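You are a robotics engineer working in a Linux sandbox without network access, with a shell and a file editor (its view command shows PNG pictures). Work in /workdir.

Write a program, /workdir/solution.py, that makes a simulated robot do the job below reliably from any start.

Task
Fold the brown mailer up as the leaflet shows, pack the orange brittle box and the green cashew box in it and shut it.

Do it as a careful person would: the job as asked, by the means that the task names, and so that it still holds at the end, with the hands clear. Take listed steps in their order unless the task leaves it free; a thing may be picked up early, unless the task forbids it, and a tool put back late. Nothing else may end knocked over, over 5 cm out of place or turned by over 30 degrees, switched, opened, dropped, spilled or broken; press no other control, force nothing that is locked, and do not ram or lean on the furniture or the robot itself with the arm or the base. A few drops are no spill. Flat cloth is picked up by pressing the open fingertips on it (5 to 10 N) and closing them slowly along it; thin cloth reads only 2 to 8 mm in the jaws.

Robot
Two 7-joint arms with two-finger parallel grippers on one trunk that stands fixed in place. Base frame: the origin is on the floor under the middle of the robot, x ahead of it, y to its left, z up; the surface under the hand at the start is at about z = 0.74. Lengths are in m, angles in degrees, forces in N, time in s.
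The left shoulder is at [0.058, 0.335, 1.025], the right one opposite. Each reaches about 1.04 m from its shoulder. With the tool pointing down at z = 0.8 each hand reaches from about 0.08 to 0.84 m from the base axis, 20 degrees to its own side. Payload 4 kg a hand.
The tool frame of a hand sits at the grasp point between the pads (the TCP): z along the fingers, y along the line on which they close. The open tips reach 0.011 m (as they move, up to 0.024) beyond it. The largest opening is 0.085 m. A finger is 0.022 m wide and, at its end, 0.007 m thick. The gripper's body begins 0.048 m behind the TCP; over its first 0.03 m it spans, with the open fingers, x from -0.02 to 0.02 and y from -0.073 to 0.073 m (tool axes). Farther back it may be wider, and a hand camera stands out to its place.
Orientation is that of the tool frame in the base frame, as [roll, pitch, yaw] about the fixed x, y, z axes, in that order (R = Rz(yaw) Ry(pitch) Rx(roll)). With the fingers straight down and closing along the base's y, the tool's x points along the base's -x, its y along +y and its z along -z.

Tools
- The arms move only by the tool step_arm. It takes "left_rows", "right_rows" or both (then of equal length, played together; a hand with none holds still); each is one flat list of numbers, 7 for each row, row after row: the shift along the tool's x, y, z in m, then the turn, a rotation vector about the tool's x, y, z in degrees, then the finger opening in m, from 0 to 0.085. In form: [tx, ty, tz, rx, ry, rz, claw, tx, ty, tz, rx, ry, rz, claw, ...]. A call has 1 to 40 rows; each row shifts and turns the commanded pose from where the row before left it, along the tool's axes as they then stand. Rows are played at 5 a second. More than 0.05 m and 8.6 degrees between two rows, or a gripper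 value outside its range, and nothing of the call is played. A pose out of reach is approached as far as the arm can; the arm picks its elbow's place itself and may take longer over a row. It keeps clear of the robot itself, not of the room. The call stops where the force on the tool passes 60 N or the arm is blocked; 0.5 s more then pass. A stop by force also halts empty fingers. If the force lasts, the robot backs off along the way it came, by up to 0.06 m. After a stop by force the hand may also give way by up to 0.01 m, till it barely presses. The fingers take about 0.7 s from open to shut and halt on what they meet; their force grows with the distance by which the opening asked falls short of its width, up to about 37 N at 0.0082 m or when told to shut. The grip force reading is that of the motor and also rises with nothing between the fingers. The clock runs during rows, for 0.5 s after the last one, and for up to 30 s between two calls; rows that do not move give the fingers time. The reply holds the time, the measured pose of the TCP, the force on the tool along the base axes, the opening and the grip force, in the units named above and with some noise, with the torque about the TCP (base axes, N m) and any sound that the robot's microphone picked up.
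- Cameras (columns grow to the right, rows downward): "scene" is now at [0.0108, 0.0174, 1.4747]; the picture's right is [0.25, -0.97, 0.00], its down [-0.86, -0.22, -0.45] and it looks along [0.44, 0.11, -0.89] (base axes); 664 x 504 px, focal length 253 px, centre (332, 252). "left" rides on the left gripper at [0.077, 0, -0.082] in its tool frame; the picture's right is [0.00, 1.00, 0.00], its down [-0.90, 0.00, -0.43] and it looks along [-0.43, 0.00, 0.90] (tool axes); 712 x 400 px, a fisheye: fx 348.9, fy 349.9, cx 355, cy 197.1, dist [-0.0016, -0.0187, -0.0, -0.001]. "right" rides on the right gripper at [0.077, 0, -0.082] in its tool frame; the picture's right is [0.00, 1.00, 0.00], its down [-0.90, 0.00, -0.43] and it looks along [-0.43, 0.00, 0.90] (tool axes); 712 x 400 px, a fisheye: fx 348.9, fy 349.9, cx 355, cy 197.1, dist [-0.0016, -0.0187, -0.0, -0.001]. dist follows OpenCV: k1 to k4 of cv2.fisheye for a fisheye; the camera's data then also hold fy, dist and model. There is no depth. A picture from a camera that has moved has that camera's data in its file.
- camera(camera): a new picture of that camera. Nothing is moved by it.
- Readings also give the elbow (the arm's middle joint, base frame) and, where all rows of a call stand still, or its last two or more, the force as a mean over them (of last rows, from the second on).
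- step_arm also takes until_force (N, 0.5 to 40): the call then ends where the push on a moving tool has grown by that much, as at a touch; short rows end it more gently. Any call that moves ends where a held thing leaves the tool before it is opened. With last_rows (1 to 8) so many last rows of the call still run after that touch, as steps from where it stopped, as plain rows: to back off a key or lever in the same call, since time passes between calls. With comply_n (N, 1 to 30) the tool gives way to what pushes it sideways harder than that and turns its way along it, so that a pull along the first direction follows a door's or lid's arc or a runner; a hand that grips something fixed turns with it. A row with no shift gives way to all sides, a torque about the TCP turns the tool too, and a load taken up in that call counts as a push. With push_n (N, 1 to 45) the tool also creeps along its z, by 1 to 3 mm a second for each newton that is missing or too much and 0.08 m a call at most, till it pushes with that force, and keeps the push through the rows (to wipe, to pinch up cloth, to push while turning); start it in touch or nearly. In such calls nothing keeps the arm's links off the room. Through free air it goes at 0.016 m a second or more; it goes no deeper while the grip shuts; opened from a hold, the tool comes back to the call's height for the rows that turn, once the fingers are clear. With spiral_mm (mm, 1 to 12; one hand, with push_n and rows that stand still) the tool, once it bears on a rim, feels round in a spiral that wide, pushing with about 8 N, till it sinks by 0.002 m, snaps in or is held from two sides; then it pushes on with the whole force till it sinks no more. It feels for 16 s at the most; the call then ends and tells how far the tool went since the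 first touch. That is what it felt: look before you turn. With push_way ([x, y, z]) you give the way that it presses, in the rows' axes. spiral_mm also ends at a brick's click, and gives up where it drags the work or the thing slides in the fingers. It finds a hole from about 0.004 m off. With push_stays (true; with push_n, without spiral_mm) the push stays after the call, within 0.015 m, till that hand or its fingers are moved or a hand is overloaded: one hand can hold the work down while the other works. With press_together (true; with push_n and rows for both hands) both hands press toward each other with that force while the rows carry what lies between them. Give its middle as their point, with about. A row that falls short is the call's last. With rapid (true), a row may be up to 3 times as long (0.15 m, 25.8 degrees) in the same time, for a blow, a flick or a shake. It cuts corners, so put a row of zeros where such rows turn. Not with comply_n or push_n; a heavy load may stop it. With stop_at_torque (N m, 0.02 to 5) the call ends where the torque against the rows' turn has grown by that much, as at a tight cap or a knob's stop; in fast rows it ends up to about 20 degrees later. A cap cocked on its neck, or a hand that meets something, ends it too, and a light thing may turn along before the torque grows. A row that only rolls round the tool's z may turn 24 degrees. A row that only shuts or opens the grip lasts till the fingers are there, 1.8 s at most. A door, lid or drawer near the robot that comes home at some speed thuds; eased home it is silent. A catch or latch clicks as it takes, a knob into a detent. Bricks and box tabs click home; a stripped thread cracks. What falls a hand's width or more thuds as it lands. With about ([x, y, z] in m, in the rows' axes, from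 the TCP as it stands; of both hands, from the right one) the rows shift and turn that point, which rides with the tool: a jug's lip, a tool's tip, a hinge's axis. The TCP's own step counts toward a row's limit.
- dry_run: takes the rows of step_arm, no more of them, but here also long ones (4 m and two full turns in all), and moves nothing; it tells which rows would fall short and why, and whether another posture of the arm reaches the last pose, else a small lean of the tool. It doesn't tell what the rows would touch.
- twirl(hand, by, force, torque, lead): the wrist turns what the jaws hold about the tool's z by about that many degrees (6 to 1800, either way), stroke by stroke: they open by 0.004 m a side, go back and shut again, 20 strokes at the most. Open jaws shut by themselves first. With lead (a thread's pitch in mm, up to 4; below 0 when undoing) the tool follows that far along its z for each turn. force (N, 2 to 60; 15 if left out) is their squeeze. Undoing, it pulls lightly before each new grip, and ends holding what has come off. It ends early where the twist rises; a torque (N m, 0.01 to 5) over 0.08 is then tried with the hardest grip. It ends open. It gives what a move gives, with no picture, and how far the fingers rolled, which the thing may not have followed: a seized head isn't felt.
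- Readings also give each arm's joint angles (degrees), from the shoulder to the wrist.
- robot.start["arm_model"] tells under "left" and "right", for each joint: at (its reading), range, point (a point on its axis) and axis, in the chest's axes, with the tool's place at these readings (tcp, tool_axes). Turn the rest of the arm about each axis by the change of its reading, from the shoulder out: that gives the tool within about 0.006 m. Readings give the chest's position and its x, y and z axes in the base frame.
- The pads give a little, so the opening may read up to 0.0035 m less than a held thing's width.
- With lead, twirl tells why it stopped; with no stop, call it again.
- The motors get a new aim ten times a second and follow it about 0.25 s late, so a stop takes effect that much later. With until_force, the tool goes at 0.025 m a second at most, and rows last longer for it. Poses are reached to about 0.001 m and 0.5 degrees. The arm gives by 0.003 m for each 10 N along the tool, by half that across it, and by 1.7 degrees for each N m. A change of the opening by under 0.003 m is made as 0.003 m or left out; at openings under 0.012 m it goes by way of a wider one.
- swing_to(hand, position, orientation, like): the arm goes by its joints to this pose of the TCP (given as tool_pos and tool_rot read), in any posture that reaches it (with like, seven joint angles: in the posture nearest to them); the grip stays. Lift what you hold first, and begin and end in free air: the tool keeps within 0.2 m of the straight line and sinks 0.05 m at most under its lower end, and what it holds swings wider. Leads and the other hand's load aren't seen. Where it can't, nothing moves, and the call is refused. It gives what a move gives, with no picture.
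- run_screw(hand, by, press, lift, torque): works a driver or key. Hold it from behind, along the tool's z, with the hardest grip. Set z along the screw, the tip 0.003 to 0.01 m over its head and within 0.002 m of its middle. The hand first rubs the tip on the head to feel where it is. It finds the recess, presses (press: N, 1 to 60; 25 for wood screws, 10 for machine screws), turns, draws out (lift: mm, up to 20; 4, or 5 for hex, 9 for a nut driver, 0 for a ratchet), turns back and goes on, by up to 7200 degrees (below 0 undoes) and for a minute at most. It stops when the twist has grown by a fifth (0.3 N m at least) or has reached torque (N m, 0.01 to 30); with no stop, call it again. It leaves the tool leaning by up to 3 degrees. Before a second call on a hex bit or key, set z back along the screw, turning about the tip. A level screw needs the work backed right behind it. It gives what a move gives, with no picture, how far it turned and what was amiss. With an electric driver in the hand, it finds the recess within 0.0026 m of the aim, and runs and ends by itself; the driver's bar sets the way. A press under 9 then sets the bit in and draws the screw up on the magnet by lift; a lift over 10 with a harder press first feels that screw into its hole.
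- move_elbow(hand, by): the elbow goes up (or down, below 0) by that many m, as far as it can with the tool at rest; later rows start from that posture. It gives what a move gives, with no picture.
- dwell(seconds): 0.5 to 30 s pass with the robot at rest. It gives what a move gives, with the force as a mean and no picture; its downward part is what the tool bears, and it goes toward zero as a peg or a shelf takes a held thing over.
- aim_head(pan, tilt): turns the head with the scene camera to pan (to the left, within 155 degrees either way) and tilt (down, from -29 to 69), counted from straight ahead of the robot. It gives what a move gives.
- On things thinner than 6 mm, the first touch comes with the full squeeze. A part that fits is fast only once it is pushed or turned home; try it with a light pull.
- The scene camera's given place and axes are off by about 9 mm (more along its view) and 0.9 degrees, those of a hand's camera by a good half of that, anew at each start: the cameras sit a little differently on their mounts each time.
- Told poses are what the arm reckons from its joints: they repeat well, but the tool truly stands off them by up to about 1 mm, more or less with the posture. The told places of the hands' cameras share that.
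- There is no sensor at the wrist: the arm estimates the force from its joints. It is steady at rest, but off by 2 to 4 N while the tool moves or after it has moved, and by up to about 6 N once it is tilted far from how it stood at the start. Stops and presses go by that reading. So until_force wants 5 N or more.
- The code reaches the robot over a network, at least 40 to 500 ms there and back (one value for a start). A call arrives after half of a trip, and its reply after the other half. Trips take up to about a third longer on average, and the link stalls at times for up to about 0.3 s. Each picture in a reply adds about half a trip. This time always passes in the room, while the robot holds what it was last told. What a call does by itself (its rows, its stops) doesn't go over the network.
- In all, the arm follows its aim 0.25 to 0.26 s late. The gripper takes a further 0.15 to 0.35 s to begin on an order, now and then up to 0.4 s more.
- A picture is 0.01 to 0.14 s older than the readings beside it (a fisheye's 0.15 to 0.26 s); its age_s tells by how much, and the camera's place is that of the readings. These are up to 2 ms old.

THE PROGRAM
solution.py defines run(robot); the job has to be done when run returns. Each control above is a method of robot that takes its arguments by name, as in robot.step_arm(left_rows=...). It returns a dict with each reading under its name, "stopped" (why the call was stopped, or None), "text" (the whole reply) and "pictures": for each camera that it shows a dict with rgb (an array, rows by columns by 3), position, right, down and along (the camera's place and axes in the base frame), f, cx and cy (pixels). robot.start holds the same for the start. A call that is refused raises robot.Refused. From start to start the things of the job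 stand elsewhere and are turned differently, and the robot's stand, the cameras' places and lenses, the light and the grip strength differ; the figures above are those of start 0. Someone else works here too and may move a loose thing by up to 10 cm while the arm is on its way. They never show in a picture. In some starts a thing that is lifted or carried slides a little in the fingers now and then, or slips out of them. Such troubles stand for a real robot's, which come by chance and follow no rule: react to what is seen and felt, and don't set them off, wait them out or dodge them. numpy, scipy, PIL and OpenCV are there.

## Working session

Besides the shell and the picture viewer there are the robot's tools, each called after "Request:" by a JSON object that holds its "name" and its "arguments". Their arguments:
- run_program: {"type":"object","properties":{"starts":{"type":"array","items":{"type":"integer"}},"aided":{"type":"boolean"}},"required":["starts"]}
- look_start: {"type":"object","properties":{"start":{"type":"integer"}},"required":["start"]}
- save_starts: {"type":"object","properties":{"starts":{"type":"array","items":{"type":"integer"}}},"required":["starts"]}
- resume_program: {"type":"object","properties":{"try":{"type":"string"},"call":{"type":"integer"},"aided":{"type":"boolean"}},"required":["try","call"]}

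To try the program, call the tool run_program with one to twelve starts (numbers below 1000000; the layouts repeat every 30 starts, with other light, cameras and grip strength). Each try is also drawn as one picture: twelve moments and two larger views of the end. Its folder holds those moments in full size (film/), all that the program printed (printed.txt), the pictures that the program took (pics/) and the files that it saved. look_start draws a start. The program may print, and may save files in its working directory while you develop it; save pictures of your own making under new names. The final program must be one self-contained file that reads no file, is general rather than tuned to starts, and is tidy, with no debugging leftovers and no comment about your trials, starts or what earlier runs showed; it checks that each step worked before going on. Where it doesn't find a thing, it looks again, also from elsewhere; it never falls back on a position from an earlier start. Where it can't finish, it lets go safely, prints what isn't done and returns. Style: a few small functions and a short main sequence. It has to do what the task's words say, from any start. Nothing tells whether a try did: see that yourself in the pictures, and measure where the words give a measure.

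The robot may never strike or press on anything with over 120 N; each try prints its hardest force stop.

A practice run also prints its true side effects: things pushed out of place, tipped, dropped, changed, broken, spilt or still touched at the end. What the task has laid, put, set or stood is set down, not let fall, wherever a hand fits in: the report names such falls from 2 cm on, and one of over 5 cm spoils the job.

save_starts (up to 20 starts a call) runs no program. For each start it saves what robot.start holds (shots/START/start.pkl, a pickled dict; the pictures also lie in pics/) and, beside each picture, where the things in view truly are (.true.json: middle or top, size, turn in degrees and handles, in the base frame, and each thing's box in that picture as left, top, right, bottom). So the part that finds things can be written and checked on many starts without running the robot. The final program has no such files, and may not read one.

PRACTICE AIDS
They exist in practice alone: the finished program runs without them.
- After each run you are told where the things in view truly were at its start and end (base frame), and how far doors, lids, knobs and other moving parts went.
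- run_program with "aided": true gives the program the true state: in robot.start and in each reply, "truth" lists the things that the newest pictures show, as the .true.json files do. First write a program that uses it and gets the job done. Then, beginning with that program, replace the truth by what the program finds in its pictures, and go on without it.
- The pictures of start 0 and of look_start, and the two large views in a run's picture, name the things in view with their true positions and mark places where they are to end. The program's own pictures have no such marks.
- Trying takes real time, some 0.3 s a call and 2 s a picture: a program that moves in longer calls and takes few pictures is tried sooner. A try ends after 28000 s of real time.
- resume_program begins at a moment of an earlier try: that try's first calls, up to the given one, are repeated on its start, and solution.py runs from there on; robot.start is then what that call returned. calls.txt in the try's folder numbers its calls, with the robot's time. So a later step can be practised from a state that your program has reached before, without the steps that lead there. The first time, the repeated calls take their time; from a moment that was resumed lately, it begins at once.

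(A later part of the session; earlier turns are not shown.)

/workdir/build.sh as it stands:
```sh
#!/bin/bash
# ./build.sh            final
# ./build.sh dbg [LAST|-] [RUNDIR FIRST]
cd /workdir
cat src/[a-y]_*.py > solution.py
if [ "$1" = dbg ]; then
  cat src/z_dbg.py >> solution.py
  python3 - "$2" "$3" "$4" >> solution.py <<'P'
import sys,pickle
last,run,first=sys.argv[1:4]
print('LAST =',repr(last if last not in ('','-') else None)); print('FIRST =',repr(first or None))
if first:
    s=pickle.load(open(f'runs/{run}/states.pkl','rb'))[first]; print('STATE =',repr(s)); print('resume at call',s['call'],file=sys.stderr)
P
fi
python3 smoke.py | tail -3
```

Request:
{"name": "resume_program", "arguments": {"try": "087_start190", "call": 192, "aided": true}}

```text
start 190: the program ran to its end; ended at 448 s after 3 calls; force stops 2, the hardest at 60 N; side effects: order box right side is still touched; order box right inner is still touched; order box left roll is still touched; picture: runs/088_start190/film.png
truly, at the start (base frame, m): brown mailer middle [0.36, -0.123, 0.741], turned -82.0 degrees; orange brittle box middle [0.321, 0.172, 0.749], turned -175.0 degrees; brown mailer inside top [0.364, -0.122, 0.743], turned -82.0 degrees; green cashew box middle [0.379, 0.268, 0.75], turned 132.0 degrees; leaflet middle [0.628, 0.253, 0.873], turned -100.0 degrees; brown mailer lid middle [0.543, -0.097, 0.741], turned to -0.0 degrees (shut 90.0, open 0.0); brown mailer right lid wing middle [0.56, -0.211, 0.741], turned to 0.0 degrees (shut 90.0, open 0.0); brown mailer back wall middle [0.453, -0.109, 0.741], turned to -0.0 degrees (shut 90.0, open 0.0); brown mailer right back ear middle [0.469, -0.236, 0.741], turned to 0.0 degrees (shut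 90.0, open 0.0); brown mailer tuck flap middle [0.63, -0.084, 0.741], turned to -0.0 degrees (shut 90.0, open 0.0); brown mailer left lid wing middle [0.528, 0.018, 0.741], turned to -0.0 degrees (shut 90.0, open 0.0); brown mailer right outer wall middle [0.379, -0.256, 0.741], turned to 0.0 degrees (shut 90.0, open 0.0); brown mailer left back ear middle [0.433, 0.016, 0.741], turned to 0.0 degrees (shut 90.0, open 0.0); brown mailer right wall top middle [0.384, -0.291, 0.742], turned to 0.0 degrees (shut 90.0, open 0.0); brown mailer right inner wall middle [0.389, -0.325, 0.742], turned to 0.0 degrees (shut 90.0, open 0.0); brown mailer left inner wall middle [0.332, 0.08, 0.741], turned to 0.0 degrees (shut 90.0, open 0.0)
truly, at the end (base frame, m): brown mailer middle [0.44, -0.225, 0.741], turned -91.0 degrees; orange brittle box middle [0.321, 0.172, 0.749], turned -175.0 degrees; brown mailer inside top [0.444, -0.225, 0.743], turned -91.0 degrees; brown mailer right wall top middle [0.439, -0.325, 0.804], turned to 92.7 degrees (shut 90.0, open 0.0); brown mailer left inner wall middle [0.441, -0.129, 0.773], turned to 85.8 degrees (shut 90.0, open 0.0); brown mailer left outer wall middle [0.441, -0.121, 0.773], turned to 89.8 degrees (shut 90.0, open 0.0); brown mailer left back ear middle [0.476, -0.125, 0.772], turned to 89.6 degrees (shut 90.0, open 0.0); brown mailer right outer wall middle [0.439, -0.328, 0.773], turned to 89.9 degrees (shut 90.0, open 0.0); brown mailer left wall top middle [0.441, -0.125, 0.804], turned to 93.5 degrees (shut 90.0, open 0.0); brown mailer right inner wall middle [0.439, -0.322, 0.773], turned to 87.7 degrees (shut 90.0, open 0.0); brown mailer left front ear middle [0.407, -0.124, 0.772], turned to 89.6 degrees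 (shut 90.0, open 0.0); brown mailer right front ear middle [0.405, -0.325, 0.772], turned to 89.6 degrees (shut 90.0, open 0.0); brown mailer right lid wing middle [0.503, -0.341, 0.865], turned to 1.0 degrees (shut 90.0, open 0.0); brown mailer left lid wing middle [0.506, -0.11, 0.865], turned to -1.3 degrees (shut 90.0, open 0.0); brown mailer back wall middle [0.502, -0.226, 0.773], turned to 89.3 degrees (shut 90.0, open 0.0); brown mailer front wall middle [0.379, -0.224, 0.773], turned to 89.7 degrees (shut 90.0, open 0.0)
truly, parts that move: brown mailer lid turns from 90 (shut) to 0 (open) degrees: -0 at the start, -6.3 to 0.5 on the way, -1 at the end; brown mailer right lid wing turns from 90 (shut) to 0 (open) degrees: 0 at the start, 0 to 1.3 on the way, 1 at the end; brown mailer back wall turns from 90 (shut) to 0 (open) degrees: -0 at the start, -0 to 139.3 on the way, 89.3 at the end; brown mailer right back ear turns from 90 (shut) to 0 (open) degrees: 0 at the start, -8.4 to 147 on the way, 89.6 at the end; brown mailer tuck flap turns from 90 (shut) to 0 (open) degrees: -0 at the start, -0 to -0 on the way, -0 at the end; brown mailer left lid wing turns from 90 (shut) to 0 (open) degrees: -0 at the start, -1.4 to 0.1 on the way, -1.3 at the end; brown mailer right outer wall turns from 90 (shut) to 0 (open) degrees: 0 at the start, -4 to 90.6 on the way, 89.9 at the end; brown mailer left back ear turns from 90 (shut) to 0 (open) degrees: 0 at the start, -7 to 147.6 on the way, 89.6 at the end
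{'M': ([0.44, -0.225, 0.741], -91.0, 0), 'right wall top': 92.7, 'left inner wall': 85.8, 'left outer wall': 89.8, 'left back ear': 89.6, 'right outer wall': 89.9, 'left wall top': 93.5, 'right inner wall': 87.7, 'left front ear': 89.6, 'right back ear': 89.6, 'right front ear': 89.6, 'right lid wing': 1.0, 'left lid wing': -1.3, 'back wall': 89.3, 'front wall': 89.7}
{'left_tool_pos': [0.4542, -0.1267, 0.7717], 'left_tool_rot': [179.9, 33.3, 179.7], 'left_force': [-1.1, 2.2, 5.1], 'left_mean force': [-15.75, 14.52, 66.62], 'left_width': 0.0144, 'left_grasp_force': 0.1, 'right_tool_pos': [0.4385, -0.3251, 0.808], 'right_tool_rot': [-180.0, 0.0, 179.5], 'right_force': [-2.0, 0.2, -0.1], 'right_mean force': [-3.67, 0.26, 16.8], 'right_width': 0.0095, 'right_grasp_force': 22.4} stopped in row 3 (left hand): the force on the tool passed its limit at 60 N (the readings are from after the stop); the commanded pose is now the measured one None
```

Request:
{"name": "resume_program", "arguments": {"try": "087_start190", "call": 191, "aided": true}}

```text
start 190: the program ran to its end; ended at 447 s after 3 calls; force stops 1, the hardest at 60 N; side effects: order box right side is still touched; order box right inner is still touched; order box left side is still touched; order box left inner is still touched; picture: runs/089_start190/film.png
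truly, at the start (base frame, m): brown mailer middle [0.36, -0.123, 0.741], turned -82.0 degrees; orange brittle box middle [0.321, 0.172, 0.749], turned -175.0 degrees; brown mailer inside top [0.364, -0.122, 0.743], turned -82.0 degrees; green cashew box middle [0.379, 0.268, 0.75], turned 132.0 degrees; leaflet middle [0.628, 0.253, 0.873], turned -100.0 degrees; brown mailer lid middle [0.543, -0.097, 0.741], turned to -0.0 degrees (shut 90.0, open 0.0); brown mailer right lid wing middle [0.56, -0.211, 0.741], turned to 0.0 degrees (shut 90.0, open 0.0); brown mailer back wall middle [0.453, -0.109, 0.741], turned to -0.0 degrees (shut 90.0, open 0.0); brown mailer right back ear middle [0.469, -0.236, 0.741], turned to 0.0 degrees (shut 90.0, open 0.0); brown mailer tuck flap middle [0.63, -0.084, 0.741], turned to -0.0 degrees (shut 90.0, open 0.0); brown mailer left lid wing middle [0.528, 0.018, 0.741], turned to -0.0 degrees (shut 90.0, open 0.0); brown mailer right outer wall middle [0.379, -0.256, 0.741], turned to 0.0 degrees (shut 90.0, open 0.0); brown mailer left back ear middle [0.433, 0.016, 0.741], turned to 0.0 degrees (shut 90.0, open 0.0); brown mailer right wall top middle [0.384, -0.291, 0.742], turned to 0.0 degrees (shut 90.0, open 0.0); brown mailer right inner wall middle [0.389, -0.325, 0.742], turned to 0.0 degrees (shut 90.0, open 0.0); brown mailer left inner wall middle [0.332, 0.08, 0.741], turned to 0.0 degrees (shut 90.0, open 0.0)
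truly, at the end (base frame, m): brown mailer middle [0.44, -0.224, 0.741], turned -91.0 degrees; orange brittle box middle [0.321, 0.172, 0.749], turned -175.0 degrees; brown mailer inside top [0.444, -0.224, 0.743], turned -91.0 degrees; brown mailer right wall top middle [0.439, -0.324, 0.804], turned to 92.7 degrees (shut 90.0, open 0.0); brown mailer left inner wall middle [0.441, -0.127, 0.774], turned to 99.1 degrees (shut 90.0, open 0.0); brown mailer left outer wall middle [0.441, -0.12, 0.773], turned to 90.4 degrees (shut 90.0, open 0.0); brown mailer left back ear middle [0.476, -0.124, 0.772], turned to 90.0 degrees (shut 90.0, open 0.0); brown mailer left wall top middle [0.441, -0.124, 0.805], turned to 81.3 degrees (shut 90.0, open 0.0); brown mailer right outer wall middle [0.439, -0.327, 0.773], turned to 89.6 degrees (shut 90.0, open 0.0); brown mailer right inner wall middle [0.439, -0.32, 0.773], turned to 87.7 degrees (shut 90.0, open 0.0); brown mailer left front ear middle [0.407, -0.123, 0.772], turned to 90.0 degrees (shut 90.0, open 0.0); brown mailer right front ear middle [0.405, -0.323, 0.772], turned to 89.6 degrees (shut 90.0, open 0.0); brown mailer right lid wing middle [0.503, -0.34, 0.865], turned to 1.0 degrees (shut 90.0, open 0.0); brown mailer left lid wing middle [0.507, -0.109, 0.865], turned to -1.3 degrees (shut 90.0, open 0.0); brown mailer back wall middle [0.502, -0.224, 0.773], turned to 89.0 degrees (shut 90.0, open 0.0); brown mailer front wall middle [0.379, -0.223, 0.773], turned to 89.7 degrees (shut 90.0, open 0.0)
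truly, parts that move: brown mailer lid turns from 90 (shut) to 0 (open) degrees: -0 at the start, -6.3 to 0.5 on the way, -1 at the end; brown mailer right lid wing turns from 90 (shut) to 0 (open) degrees: 0 at the start, 0 to 1.3 on the way, 1 at the end; brown mailer back wall turns from 90 (shut) to 0 (open) degrees: -0 at the start, -0 to 139.3 on the way, 89 at the end; brown mailer right back ear turns from 90 (shut) to 0 (open) degrees: 0 at the start, -8.4 to 147 on the way, 89.5 at the end; brown mailer tuck flap turns from 90 (shut) to 0 (open) degrees: -0 at the start, -0 to -0 on the way, -0 at the end; brown mailer left lid wing turns from 90 (shut) to 0 (open) degrees: -0 at the start, -1.4 to 0.1 on the way, -1.3 at the end; brown mailer right outer wall turns from 90 (shut) to 0 (open) degrees: 0 at the start, -4 to 90.6 on the way, 89.6 at the end; brown mailer left back ear turns from 90 (shut) to 0 (open) degrees: 0 at the start, -7 to 147.6 on the way, 90 at the end
{'M': ([0.44, -0.223, 0.741], -91.0, 0), 'right wall top': 92.7, 'left inner wall': 99.2, 'left outer wall': 90.4, 'left back ear': 90.0, 'left wall top': 81.2, 'right outer wall': 89.6, 'right inner wall': 87.7, 'left front ear': 90.0, 'right back ear': 89.5, 'right front ear': 89.6, 'right lid wing': 1.0, 'left lid wing': -1.3, 'back wall': 89.0, 'front wall': 89.7}
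{'left_tool_pos': [0.4551, -0.1237, 0.7823], 'left_tool_rot': [179.8, 34.1, -180.0], 'left_force': [-12.4, 18.0, 48.0], 'left_width': 0.0095, 'left_grasp_force': 32.8, 'right_tool_pos': [0.4388, -0.3235, 0.808], 'right_tool_rot': [180.0, 0.0, 179.6], 'right_force': [-0.1, 0.7, 5.4], 'right_width': 0.0095, 'right_grasp_force': 21.9} None click, click
```

Request:
{"name": "resume_program", "arguments": {"try": "087_start190", "call": 193, "aided": true}}

```text
start 190: the program ran to its end; ended at 450 s after 3 calls; force stops 1, the hardest at 60 N; side effects: order box right side is still touched; order box right inner is still touched; picture: runs/090_start190/film.png
truly, at the start (base frame, m): brown mailer middle [0.36, -0.123, 0.741], turned -82.0 degrees; orange brittle box middle [0.321, 0.172, 0.749], turned -175.0 degrees; brown mailer inside top [0.364, -0.122, 0.743], turned -82.0 degrees; green cashew box middle [0.379, 0.268, 0.75], turned 132.0 degrees; leaflet middle [0.628, 0.253, 0.873], turned -100.0 degrees; brown mailer lid middle [0.543, -0.097, 0.741], turned to -0.0 degrees (shut 90.0, open 0.0); brown mailer right lid wing middle [0.56, -0.211, 0.741], turned to 0.0 degrees (shut 90.0, open 0.0); brown mailer back wall middle [0.453, -0.109, 0.741], turned to -0.0 degrees (shut 90.0, open 0.0); brown mailer right back ear middle [0.469, -0.236, 0.741], turned to 0.0 degrees (shut 90.0, open 0.0); brown mailer tuck flap middle [0.63, -0.084, 0.741], turned to -0.0 degrees (shut 90.0, open 0.0); brown mailer left lid wing middle [0.528, 0.018, 0.741], turned to -0.0 degrees (shut 90.0, open 0.0); brown mailer right outer wall middle [0.379, -0.256, 0.741], turned to 0.0 degrees (shut 90.0, open 0.0); brown mailer left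 back ear middle [0.433, 0.016, 0.741], turned to 0.0 degrees (shut 90.0, open 0.0); brown mailer right wall top middle [0.384, -0.291, 0.742], turned to 0.0 degrees (shut 90.0, open 0.0); brown mailer right inner wall middle [0.389, -0.325, 0.742], turned to 0.0 degrees (shut 90.0, open 0.0); brown mailer left inner wall middle [0.332, 0.08, 0.741], turned to 0.0 degrees (shut 90.0, open 0.0)
truly, at the end (base frame, m): brown mailer middle [0.44, -0.224, 0.742], turned -91.0 degrees; brown mailer inside top [0.444, -0.224, 0.743], turned -91.0 degrees; brown mailer right wall top middle [0.439, -0.324, 0.804], turned to 92.7 degrees (shut 90.0, open 0.0); brown mailer right outer wall middle [0.439, -0.328, 0.773], turned to 89.7 degrees (shut 90.0, open 0.0); brown mailer right inner wall middle [0.439, -0.321, 0.773], turned to 87.7 degrees (shut 90.0, open 0.0); brown mailer left wall top middle [0.441, -0.124, 0.804], turned to 93.5 degrees (shut 90.0, open 0.0); brown mailer right front ear middle [0.405, -0.324, 0.772], turned to 89.6 degrees (shut 90.0, open 0.0); brown mailer left inner wall middle [0.441, -0.128, 0.773], turned to 85.8 degrees (shut 90.0, open 0.0); brown mailer left outer wall middle [0.441, -0.121, 0.773], turned to 89.6 degrees (shut 90.0, open 0.0); brown mailer left back ear middle [0.475, -0.124, 0.772], turned to 89.5 degrees (shut 90.0, open 0.0); brown mailer right lid wing middle [0.503, -0.34, 0.865], turned to 1.0 degrees (shut 90.0, open 0.0); brown mailer left lid wing middle [0.506, -0.109, 0.865], turned to -1.3 degrees (shut 90.0, open 0.0); brown mailer front wall middle [0.378, -0.224, 0.773], turned to 89.7 degrees (shut 90.0, open 0.0); brown mailer back wall middle [0.502, -0.225, 0.773], turned to 89.3 degrees (shut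 90.0, open 0.0); brown mailer lid middle [0.504, -0.225, 0.864], turned to -1.0 degrees (shut 90.0, open 0.0); brown mailer tuck flap middle [0.507, -0.225, 0.952], turned to -0.0 degrees (shut 90.0, open 0.0)
truly, parts that move: brown mailer lid turns from 90 (shut) to 0 (open) degrees: -0 at the start, -1 to -0 on the way, -1 at the end; brown mailer right lid wing turns from 90 (shut) to 0 (open) degrees: 0 at the start, 0 to 1 on the way, 1 at the end; brown mailer back wall turns from 90 (shut) to 0 (open) degrees: -0 at the start, -0 to 89.3 on the way, 89.3 at the end; brown mailer right back ear turns from 90 (shut) to 0 (open) degrees: 0 at the start, 0 to 0 on the way, 0 at the end; brown mailer tuck flap turns from 90 (shut) to 0 (open) degrees: -0 at the start, -0 to -0 on the way, -0 at the end; brown mailer left lid wing turns from 90 (shut) to 0 (open) degrees: -0 at the start, -1.3 to -0 on the way, -1.3 at the end; brown mailer right outer wall turns from 90 (shut) to 0 (open) degrees: 0 at the start, 0 to 89.8 on the way, 89.7 at the end; brown mailer left back ear turns from 90 (shut) to 0 (open) degrees: 0 at the start, 0 to 89.6 on the way, 89.5 at the end
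{'M': ([0.44, -0.224, 0.742], -91.0, 0), 'right wall top': 92.7, 'right outer wall': 89.7, 'right inner wall': 87.7, 'left wall top': 93.5, 'right front ear': 89.6, 'left front ear': 89.5, 'left inner wall': 85.8, 'left outer wall': 89.6, 'left back ear': 89.5, 'right lid wing': 1.0, 'left lid wing': -1.3, 'front wall': 89.7, 'back wall': 89.3, 'lid': -1.0, 'tuck flap': -0.0}
{'left_tool_pos': [0.415, -0.126, 0.8283], 'left_tool_rot': [179.9, 33.6, 179.7], 'left_force': [0.8, 0.8, -0.3], 'left_width': 0.0262, 'left_grasp_force': 0.1, 'right_tool_pos': [0.4387, -0.3242, 0.8081], 'right_tool_rot': [180.0, -0.1, 179.6], 'right_force': [-2.7, 0.7, -0.1], 'right_width': 0.0095, 'right_grasp_force': 21.9} None None
```

```bash
cd /workdir && ./build.sh >/dev/null; cat stoplog.py; grep -h -E "^[0-9]+ (press_side|seat_side|fold_side)" runs/0[67][0-9]_*/log.txt runs/08[0-6]_*/log.txt 2>/dev/null | grep -E "click|STOP" | cut -c1-210 | tail -70
```

```text
import sys
_do, _n = Rig.do, [0]
_log = open('stops.txt', 'w')
def do(self, control, **a):
    _do(self, control, **a)
    r = self.last
    m = re.search(r'stops so far: (\d+)', r['text'])
    n = int(m.group(1)) if m else 0
    if r['stopped'] or n != _n[0]:
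        f, names = sys._getframe(1), []
        while f and len(names) < 5:
            names.append(f'{f.f_code.co_name}:{f.f_lineno}'); f = f.f_back
        _log.write(f"{'FORCE' if n != _n[0] else 'stop'} t={r['time']} {control} {names} {r['stopped']} | L{self.left.tip().round()} {r['left_force']} R{self.right.tip().round()} {r['right_force']}\n" + (r['text'][-400:] + '\n' if n != _n[0] and not r['stopped'] else '')); _log.flush()
    _n[0] = n
Rig.do = do
179 fold_side L-100,-16,88 w53 f1,1,1 R99,30,90 w41 f2,-0,-0 STOP stopped in row 2 (left hand): the held thing left the tool; the commanded pose is now the measured one e8 | M1,1 y0.3 LID=-1 lbe=86 lfe=88
149 fold_side L-100,-16,91 w53 f0,2,-1 R99,29,89 w40 f1,0,-1 STOP stopped in row 2 (left hand): the held thing left the tool; the commanded pose is now the measured one e8 | M0,1 y0.3 lbe=87 lfe=86
149 fold_side L-100,-14,89 w44 f-2,-3,-2 R100,29,90 w40 f2,-2,1 STOP stopped in row 2 (left hand): the held thing left the tool; the commanded pose is now the measured one e7 | M1,2 y0.3 lfe=86
143 fold_side L-101,-15,90 w53 f-1,-1,1 R100,30,89 w40 f-0,-0,-1 STOP stopped in row 2 (left hand): the held thing left the tool; the commanded pose is now the measured one e8 | M2,4 y-0.1 lfe=86
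154 fold_side L-101,-15,89 w52 f-0,1,2 R99,30,89 w40 f-1,1,-0 STOP stopped in row 2 (left hand): the held thing left the tool; the commanded pose is now the measured one e8 | M-0,1 y0.1 LID=-1 lbe=86
149 fold_side L-100,-16,90 w53 f2,-1,0 R101,29,89 w40 f-2,1,-1 STOP stopped in row 2 (left hand): the held thing left the tool; the commanded pose is now the measured one e8 | M0,4 y0.4
150 fold_side L-100,-15,87 w52 f-0,0,-0 R99,30,90 w40 f-1,-3,-0 STOP stopped in row 2 (left hand): the held thing left the tool; the commanded pose is now the measured one e7 | M-1,1 y0.2 LID=-1 lbe=84 lfe=87
149 fold_side L-101,-14,90 w52 f-0,-0,-1 R99,30,89 w40 f2,-1,-3 STOP stopped in row 2 (left hand): the held thing left the tool; the commanded pose is now the measured one e7 | M-1,1 y0.2 LID=-1 lbe=87 lfe=88
149 fold_side L-100,-15,91 w54 f0,1,1 R100,31,90 w40 f1,-0,-1 STOP stopped in row 2 (left hand): the held thing left the tool; the commanded pose is now the measured one e8 | M0,2 y0.3 LID=-1 lbe=87
149 fold_side L-100,-16,91 w52 f-1,0,0 R100,30,88 w40 f-1,3,-1 STOP stopped in row 2 (left hand): the held thing left the tool; the commanded pose is now the measured one e8 | M-1,1 y0.1 LID=-1 lbe=86
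143 fold_side L-100,-15,90 w52 f3,-0,-0 R99,30,89 w40 f-1,-1,-1 STOP stopped in row 2 (left hand): the held thing left the tool; the commanded pose is now the measured one e7 | M1,2 y0.2 LID=-1 lbe=87
143 fold_side L-101,-15,90 w54 f-2,0,-0 R99,31,90 w40 f2,-2,1 STOP stopped in row 2 (left hand): the held thing left the tool; the commanded pose is now the measured one e7 | M2,2 y0.7 lfe=86
188 fold_side L-100,-14,88 w52 f-1,0,-2 R99,29,89 w40 f1,-1,2 STOP stopped in row 2 (left hand): the held thing left the tool; the commanded pose is now the measured one e8 | M0,4 y0.5 lbe=87 lfe=88
234 fold_side L-99,-16,87 w52 f1,2,0 R101,30,12 w10 f-1,-1,5 STOP stopped in row 2 (left hand): the held thing left the tool; the commanded pose is now the measured one e7 | M0,3 y0.3 lfe=86
236 seat_side L-100,-16,90 w52 f2,1,0 R98,33,11 w14 f6,-3,41 <heard: click, click> e7 | M-1,3 y0.4 F=89 ri=94 rt=87
4 seat_side L-100,-16,90 w53 f1,2,-1 R99,30,11 w14 f9,-8,47 <heard: click, click> e8 | M0,12 y0.3 ri=96 rt=84
282 fold_side L-100,-14,90 w51 f0,2,0 R98,31,9 w3 f-2,-3,1 STOP stopped in row 2 (left hand): the held thing left the tool; the commanded pose is now the measured one e7 | M1,-2 y2.0 F=82 lfe=85 rfe=92
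```

```bash
cd /workdir; ls runs | awk -F_ '{print $1}' | uniq -c | tail -40 | tr '\n' ' '
```

```text
      1 051       1 052       1 053       1 054       1 055       4 056       4 057       1 058       6 059       1 060       1 061       6 062       1 063       1 064       6 065      10 066      10 067       1 068      10 069       8 070       1 071       1 072       1 073       1 074      10 075      12 076       1 077       1 078       1 079       1 080       1 081       1 082       1 083       1 084       1 085       6 086      12 087       1 088       1 089       1 090 
```

```bash
cd /workdir; for r in runs/066_* runs/065_*; do echo "$r"; grep -E "^[0-9]+ (fold_side|seat_side|press_side|roll_side)" $r/log.txt | grep -B1 -A2 -E "click" | cut -c1-170; done | head -170
```

```text
runs/066_start43
runs/066_start44
runs/066_start45
runs/066_start46
runs/066_start47
runs/066_start49
runs/066_start50
runs/066_start55
runs/066_start57
runs/066_start58
runs/065_start23
runs/065_start26
runs/065_start3
runs/065_start5
runs/065_start7
runs/065_start9
```

```bash
cd /workdir && grep -l click runs/*/log.txt | wc -l; grep -h click runs/06*/log.txt | cut -c1-200 | head -70
```

```text
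36
158 press L-99,2,57 w54 f-1,0,8 R99,29,9 w14 f9,-6,41 <heard: click, click> e5 | M3,2 y1.5 ri=86 rt=94
201 press L-98,31,9 w14 f-8,-5,31 R100,0,43 w10 f-1,-1,9 <heard: click, click> e2 | M-0,2 y-0.1 li=86 lt=94
145 press L-97,-2,58 w54 f-0,-4,12 R99,29,9 w14 f7,-5,42 <heard: click, click> e8 | M1,2 y0.6 ri=86 rt=94
185 press L-100,29,11 w10 f-9,-6,31 R100,1,45 w10 f-1,-1,7 <heard: click, click> e2 | M-0,2 y-0.1 li=90 lt=90
186 press L-98,1,55 w56 f0,-2,10 R99,30,10 w14 f10,-6,40 <heard: click, click> e8 | M1,2 y0.4 B=90 ri=86 rt=94
226 press L-101,30,11 w10 f1,2,4 R99,1,44 w10 f3,-1,-0 STOP stopped in row 10 (left hand): the held thing left the tool; the commanded pose is now the measured one <heard: click, click> e1 | M-1,1 y0.
143 press L-99,1,56 w55 f1,-1,8 R101,30,25 w10 f2,-1,5 <heard: click, click> e8 | M1,6 y1.7 ri=100 rt=80
185 press L-100,31,11 w9 f-10,-5,28 R101,0,43 w10 f0,-1,7 <heard: click, click> e2 | M-0,3 y-0.4 li=93 lt=88
177 press L-97,0,59 w54 f-1,-2,16 R99,31,10 w14 f13,-5,42 <heard: click, click> e7 | M2,1 y0.4 ri=86 rt=94
218 press L-100,30,11 w10 f-1,-2,4 R99,1,43 w10 f2,0,2 STOP stopped in row 10 (left hand): the held thing left the tool; the commanded pose is now the measured one <heard: click, click> e2 | M0,-1 y0.
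147 press L-99,-0,58 w55 f1,-0,8 R98,29,10 w14 f9,-6,41 <heard: click, click> e7 | M0,1 y0.3 ri=86 rt=94
188 press L-100,31,11 w10 f-9,-4,31 R100,0,44 w10 f2,0,8 <heard: click, click> e1 | M-0,-1 y0.1 lbe=90 li=94 lt=86
147 press L-97,-1,58 w54 f-1,-4,9 R99,30,9 w14 f9,-8,40 <heard: click, click> e6 | M1,2 y0.3 ri=86 rt=94
191 press L-98,31,9 w14 f-13,-7,24 R100,0,44 w10 f3,-1,5 <heard: click, click> e2 | M0,2 y-0.5 li=87 lt=93
141 press L-99,-1,57 w55 f-0,-4,10 R99,30,9 w14 f7,-5,38 <heard: click, click> e7 | M2,4 y-0.1 ri=86 rt=94
187 press L-97,32,10 w15 f-11,-3,32 R100,0,42 w10 f2,-0,4 <heard: click, click> e2 | M0,-1 y-0.3 li=88 lt=93
140 press L-98,1,60 w51 f-1,-1,4 R100,29,11 w10 f2,-0,3 STOP stopped in row 7 (right hand): the held thing left the tool; the commanded pose is now the measured one <heard: click, click> e7 | M-0,0 y0
185 press L-100,30,11 w10 f-12,-5,31 R99,1,45 w10 f3,1,9 <heard: click, click> e1 | M-1,1 y-0.5 li=99 lt=80
152 press L-98,0,59 w52 f-1,-2,14 R99,30,9 w14 f8,-5,39 <heard: click, click> e7 | M1,1 y0.2 ri=86 rt=94
194 press L-98,31,10 w14 f-8,-6,32 R100,-0,41 w10 f0,1,3 <heard: click, click> e2 | M-0,-0 y-0.3 li=90 lt=91
147 press L-98,-2,57 w53 f-2,-3,12 R100,30,9 w14 f6,-8,36 <heard: click, click> e7 | M2,2 y0.3 ri=86 rt=94
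187 press L-101,29,11 w10 f1,-0,2 R101,0,42 w10 f-1,-1,-1 STOP stopped in row 6 (left hand): the held thing left the tool; the commanded pose is now the measured one <heard: click, click> e1 | M-0,1 y
147 press L-97,-2,57 w55 f1,-2,10 R99,29,10 w14 f7,-5,39 <heard: click, click> e7 | M0,4 y0.4 ri=86 rt=94
191 press L-97,32,10 w14 f-8,-6,30 R100,1,43 w10 f1,-0,6 <heard: click, click> e1 | M-0,-0 y-0.2 li=88 lo=90 lt=93
148 press L-97,-0,59 w54 f1,-2,15 R98,30,9 w14 f7,-7,40 <heard: click, click> e6 | M0,1 y0.3 ri=86 rt=94
192 press L-97,31,10 w15 f-7,-4,28 R100,1,42 w10 f-2,-2,7 <heard: click, click> e2 | M0,1 y-0.1 lfe=90 li=88 lt=93
148 press L-99,-0,53 w56 f1,-1,5 R98,30,9 w14 f6,-6,39 <heard: click, click> e6 | M1,3 y1.4 rbe=90 ri=86 rt=94
188 press L-100,31,12 w10 f-2,-1,5 R100,2,43 w10 f1,-1,0 STOP stopped in row 10 (left hand): the held thing left the tool; the commanded pose is now the measured one <heard: click, click> e1 | M-1,2 y
147 press L-99,0,59 w53 f-1,-2,11 R98,29,9 w14 f9,-6,39 <heard: click, click> e7 | M1,0 y0.4 ri=86 rt=94
187 press L-101,31,12 w10 f-13,-6,36 R100,-0,43 w10 f1,0,9 <heard: click, click> e1 | M-0,1 y-0.1 li=97 lt=84
147 press L-99,1,59 w53 f-1,-2,11 R98,29,9 w14 f10,-4,38 <heard: click, click> e7 | M0,1 y0.2 ri=86 rt=94
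188 press L-100,31,11 w10 f-10,-8,30 R100,1,44 w10 f0,1,7 <heard: click, click> e1 | M-0,0 y-0.1 li=98 lt=82
147 press L-98,0,59 w51 f-1,1,12 R99,32,10 w14 f8,-6,39 <heard: click, click> e7 | M0,1 y0.3 ri=86 rt=94
191 press L-98,32,9 w14 f-10,-2,28 R100,-0,43 w10 f1,1,5 <heard: click, click> e2 | M0,2 y-0.1 li=86 lt=94
147 press L-97,0,59 w53 f-0,-1,10 R98,30,9 w14 f5,-6,43 <heard: click, click> e7 | M-0,1 y0.2 ri=86 rt=94
188 press L-101,31,11 w10 f-0,-2,5 R100,2,44 w10 f-1,2,1 STOP stopped in row 10 (left hand): the held thing left the tool; the commanded pose is now the measured one <heard: click, click> e1 | M-0,1 y
141 press L-98,1,59 w53 f3,-1,12 R99,30,10 w14 f5,-8,43 <heard: click, click> e6 | M1,1 y0.2 ri=86 rt=94
182 press L-101,30,11 w9 f-8,-9,30 R99,1,44 w10 f-0,1,7 <heard: click, click> e1 | M-0,2 y-0.6 li=99 lt=81
141 press L-98,-1,58 w53 f-1,-3,12 R99,31,10 w14 f10,-7,44 <heard: click, click> e7 | M1,2 y0.6 ri=86 rt=94
184 press L-99,31,10 w10 f-3,-1,3 R101,0,42 w10 f1,-1,2 STOP stopped in row 7 (left hand): the held thing left the tool; the commanded pose is now the measured one <heard: click, click> e2 | M0,3 y-0.
```

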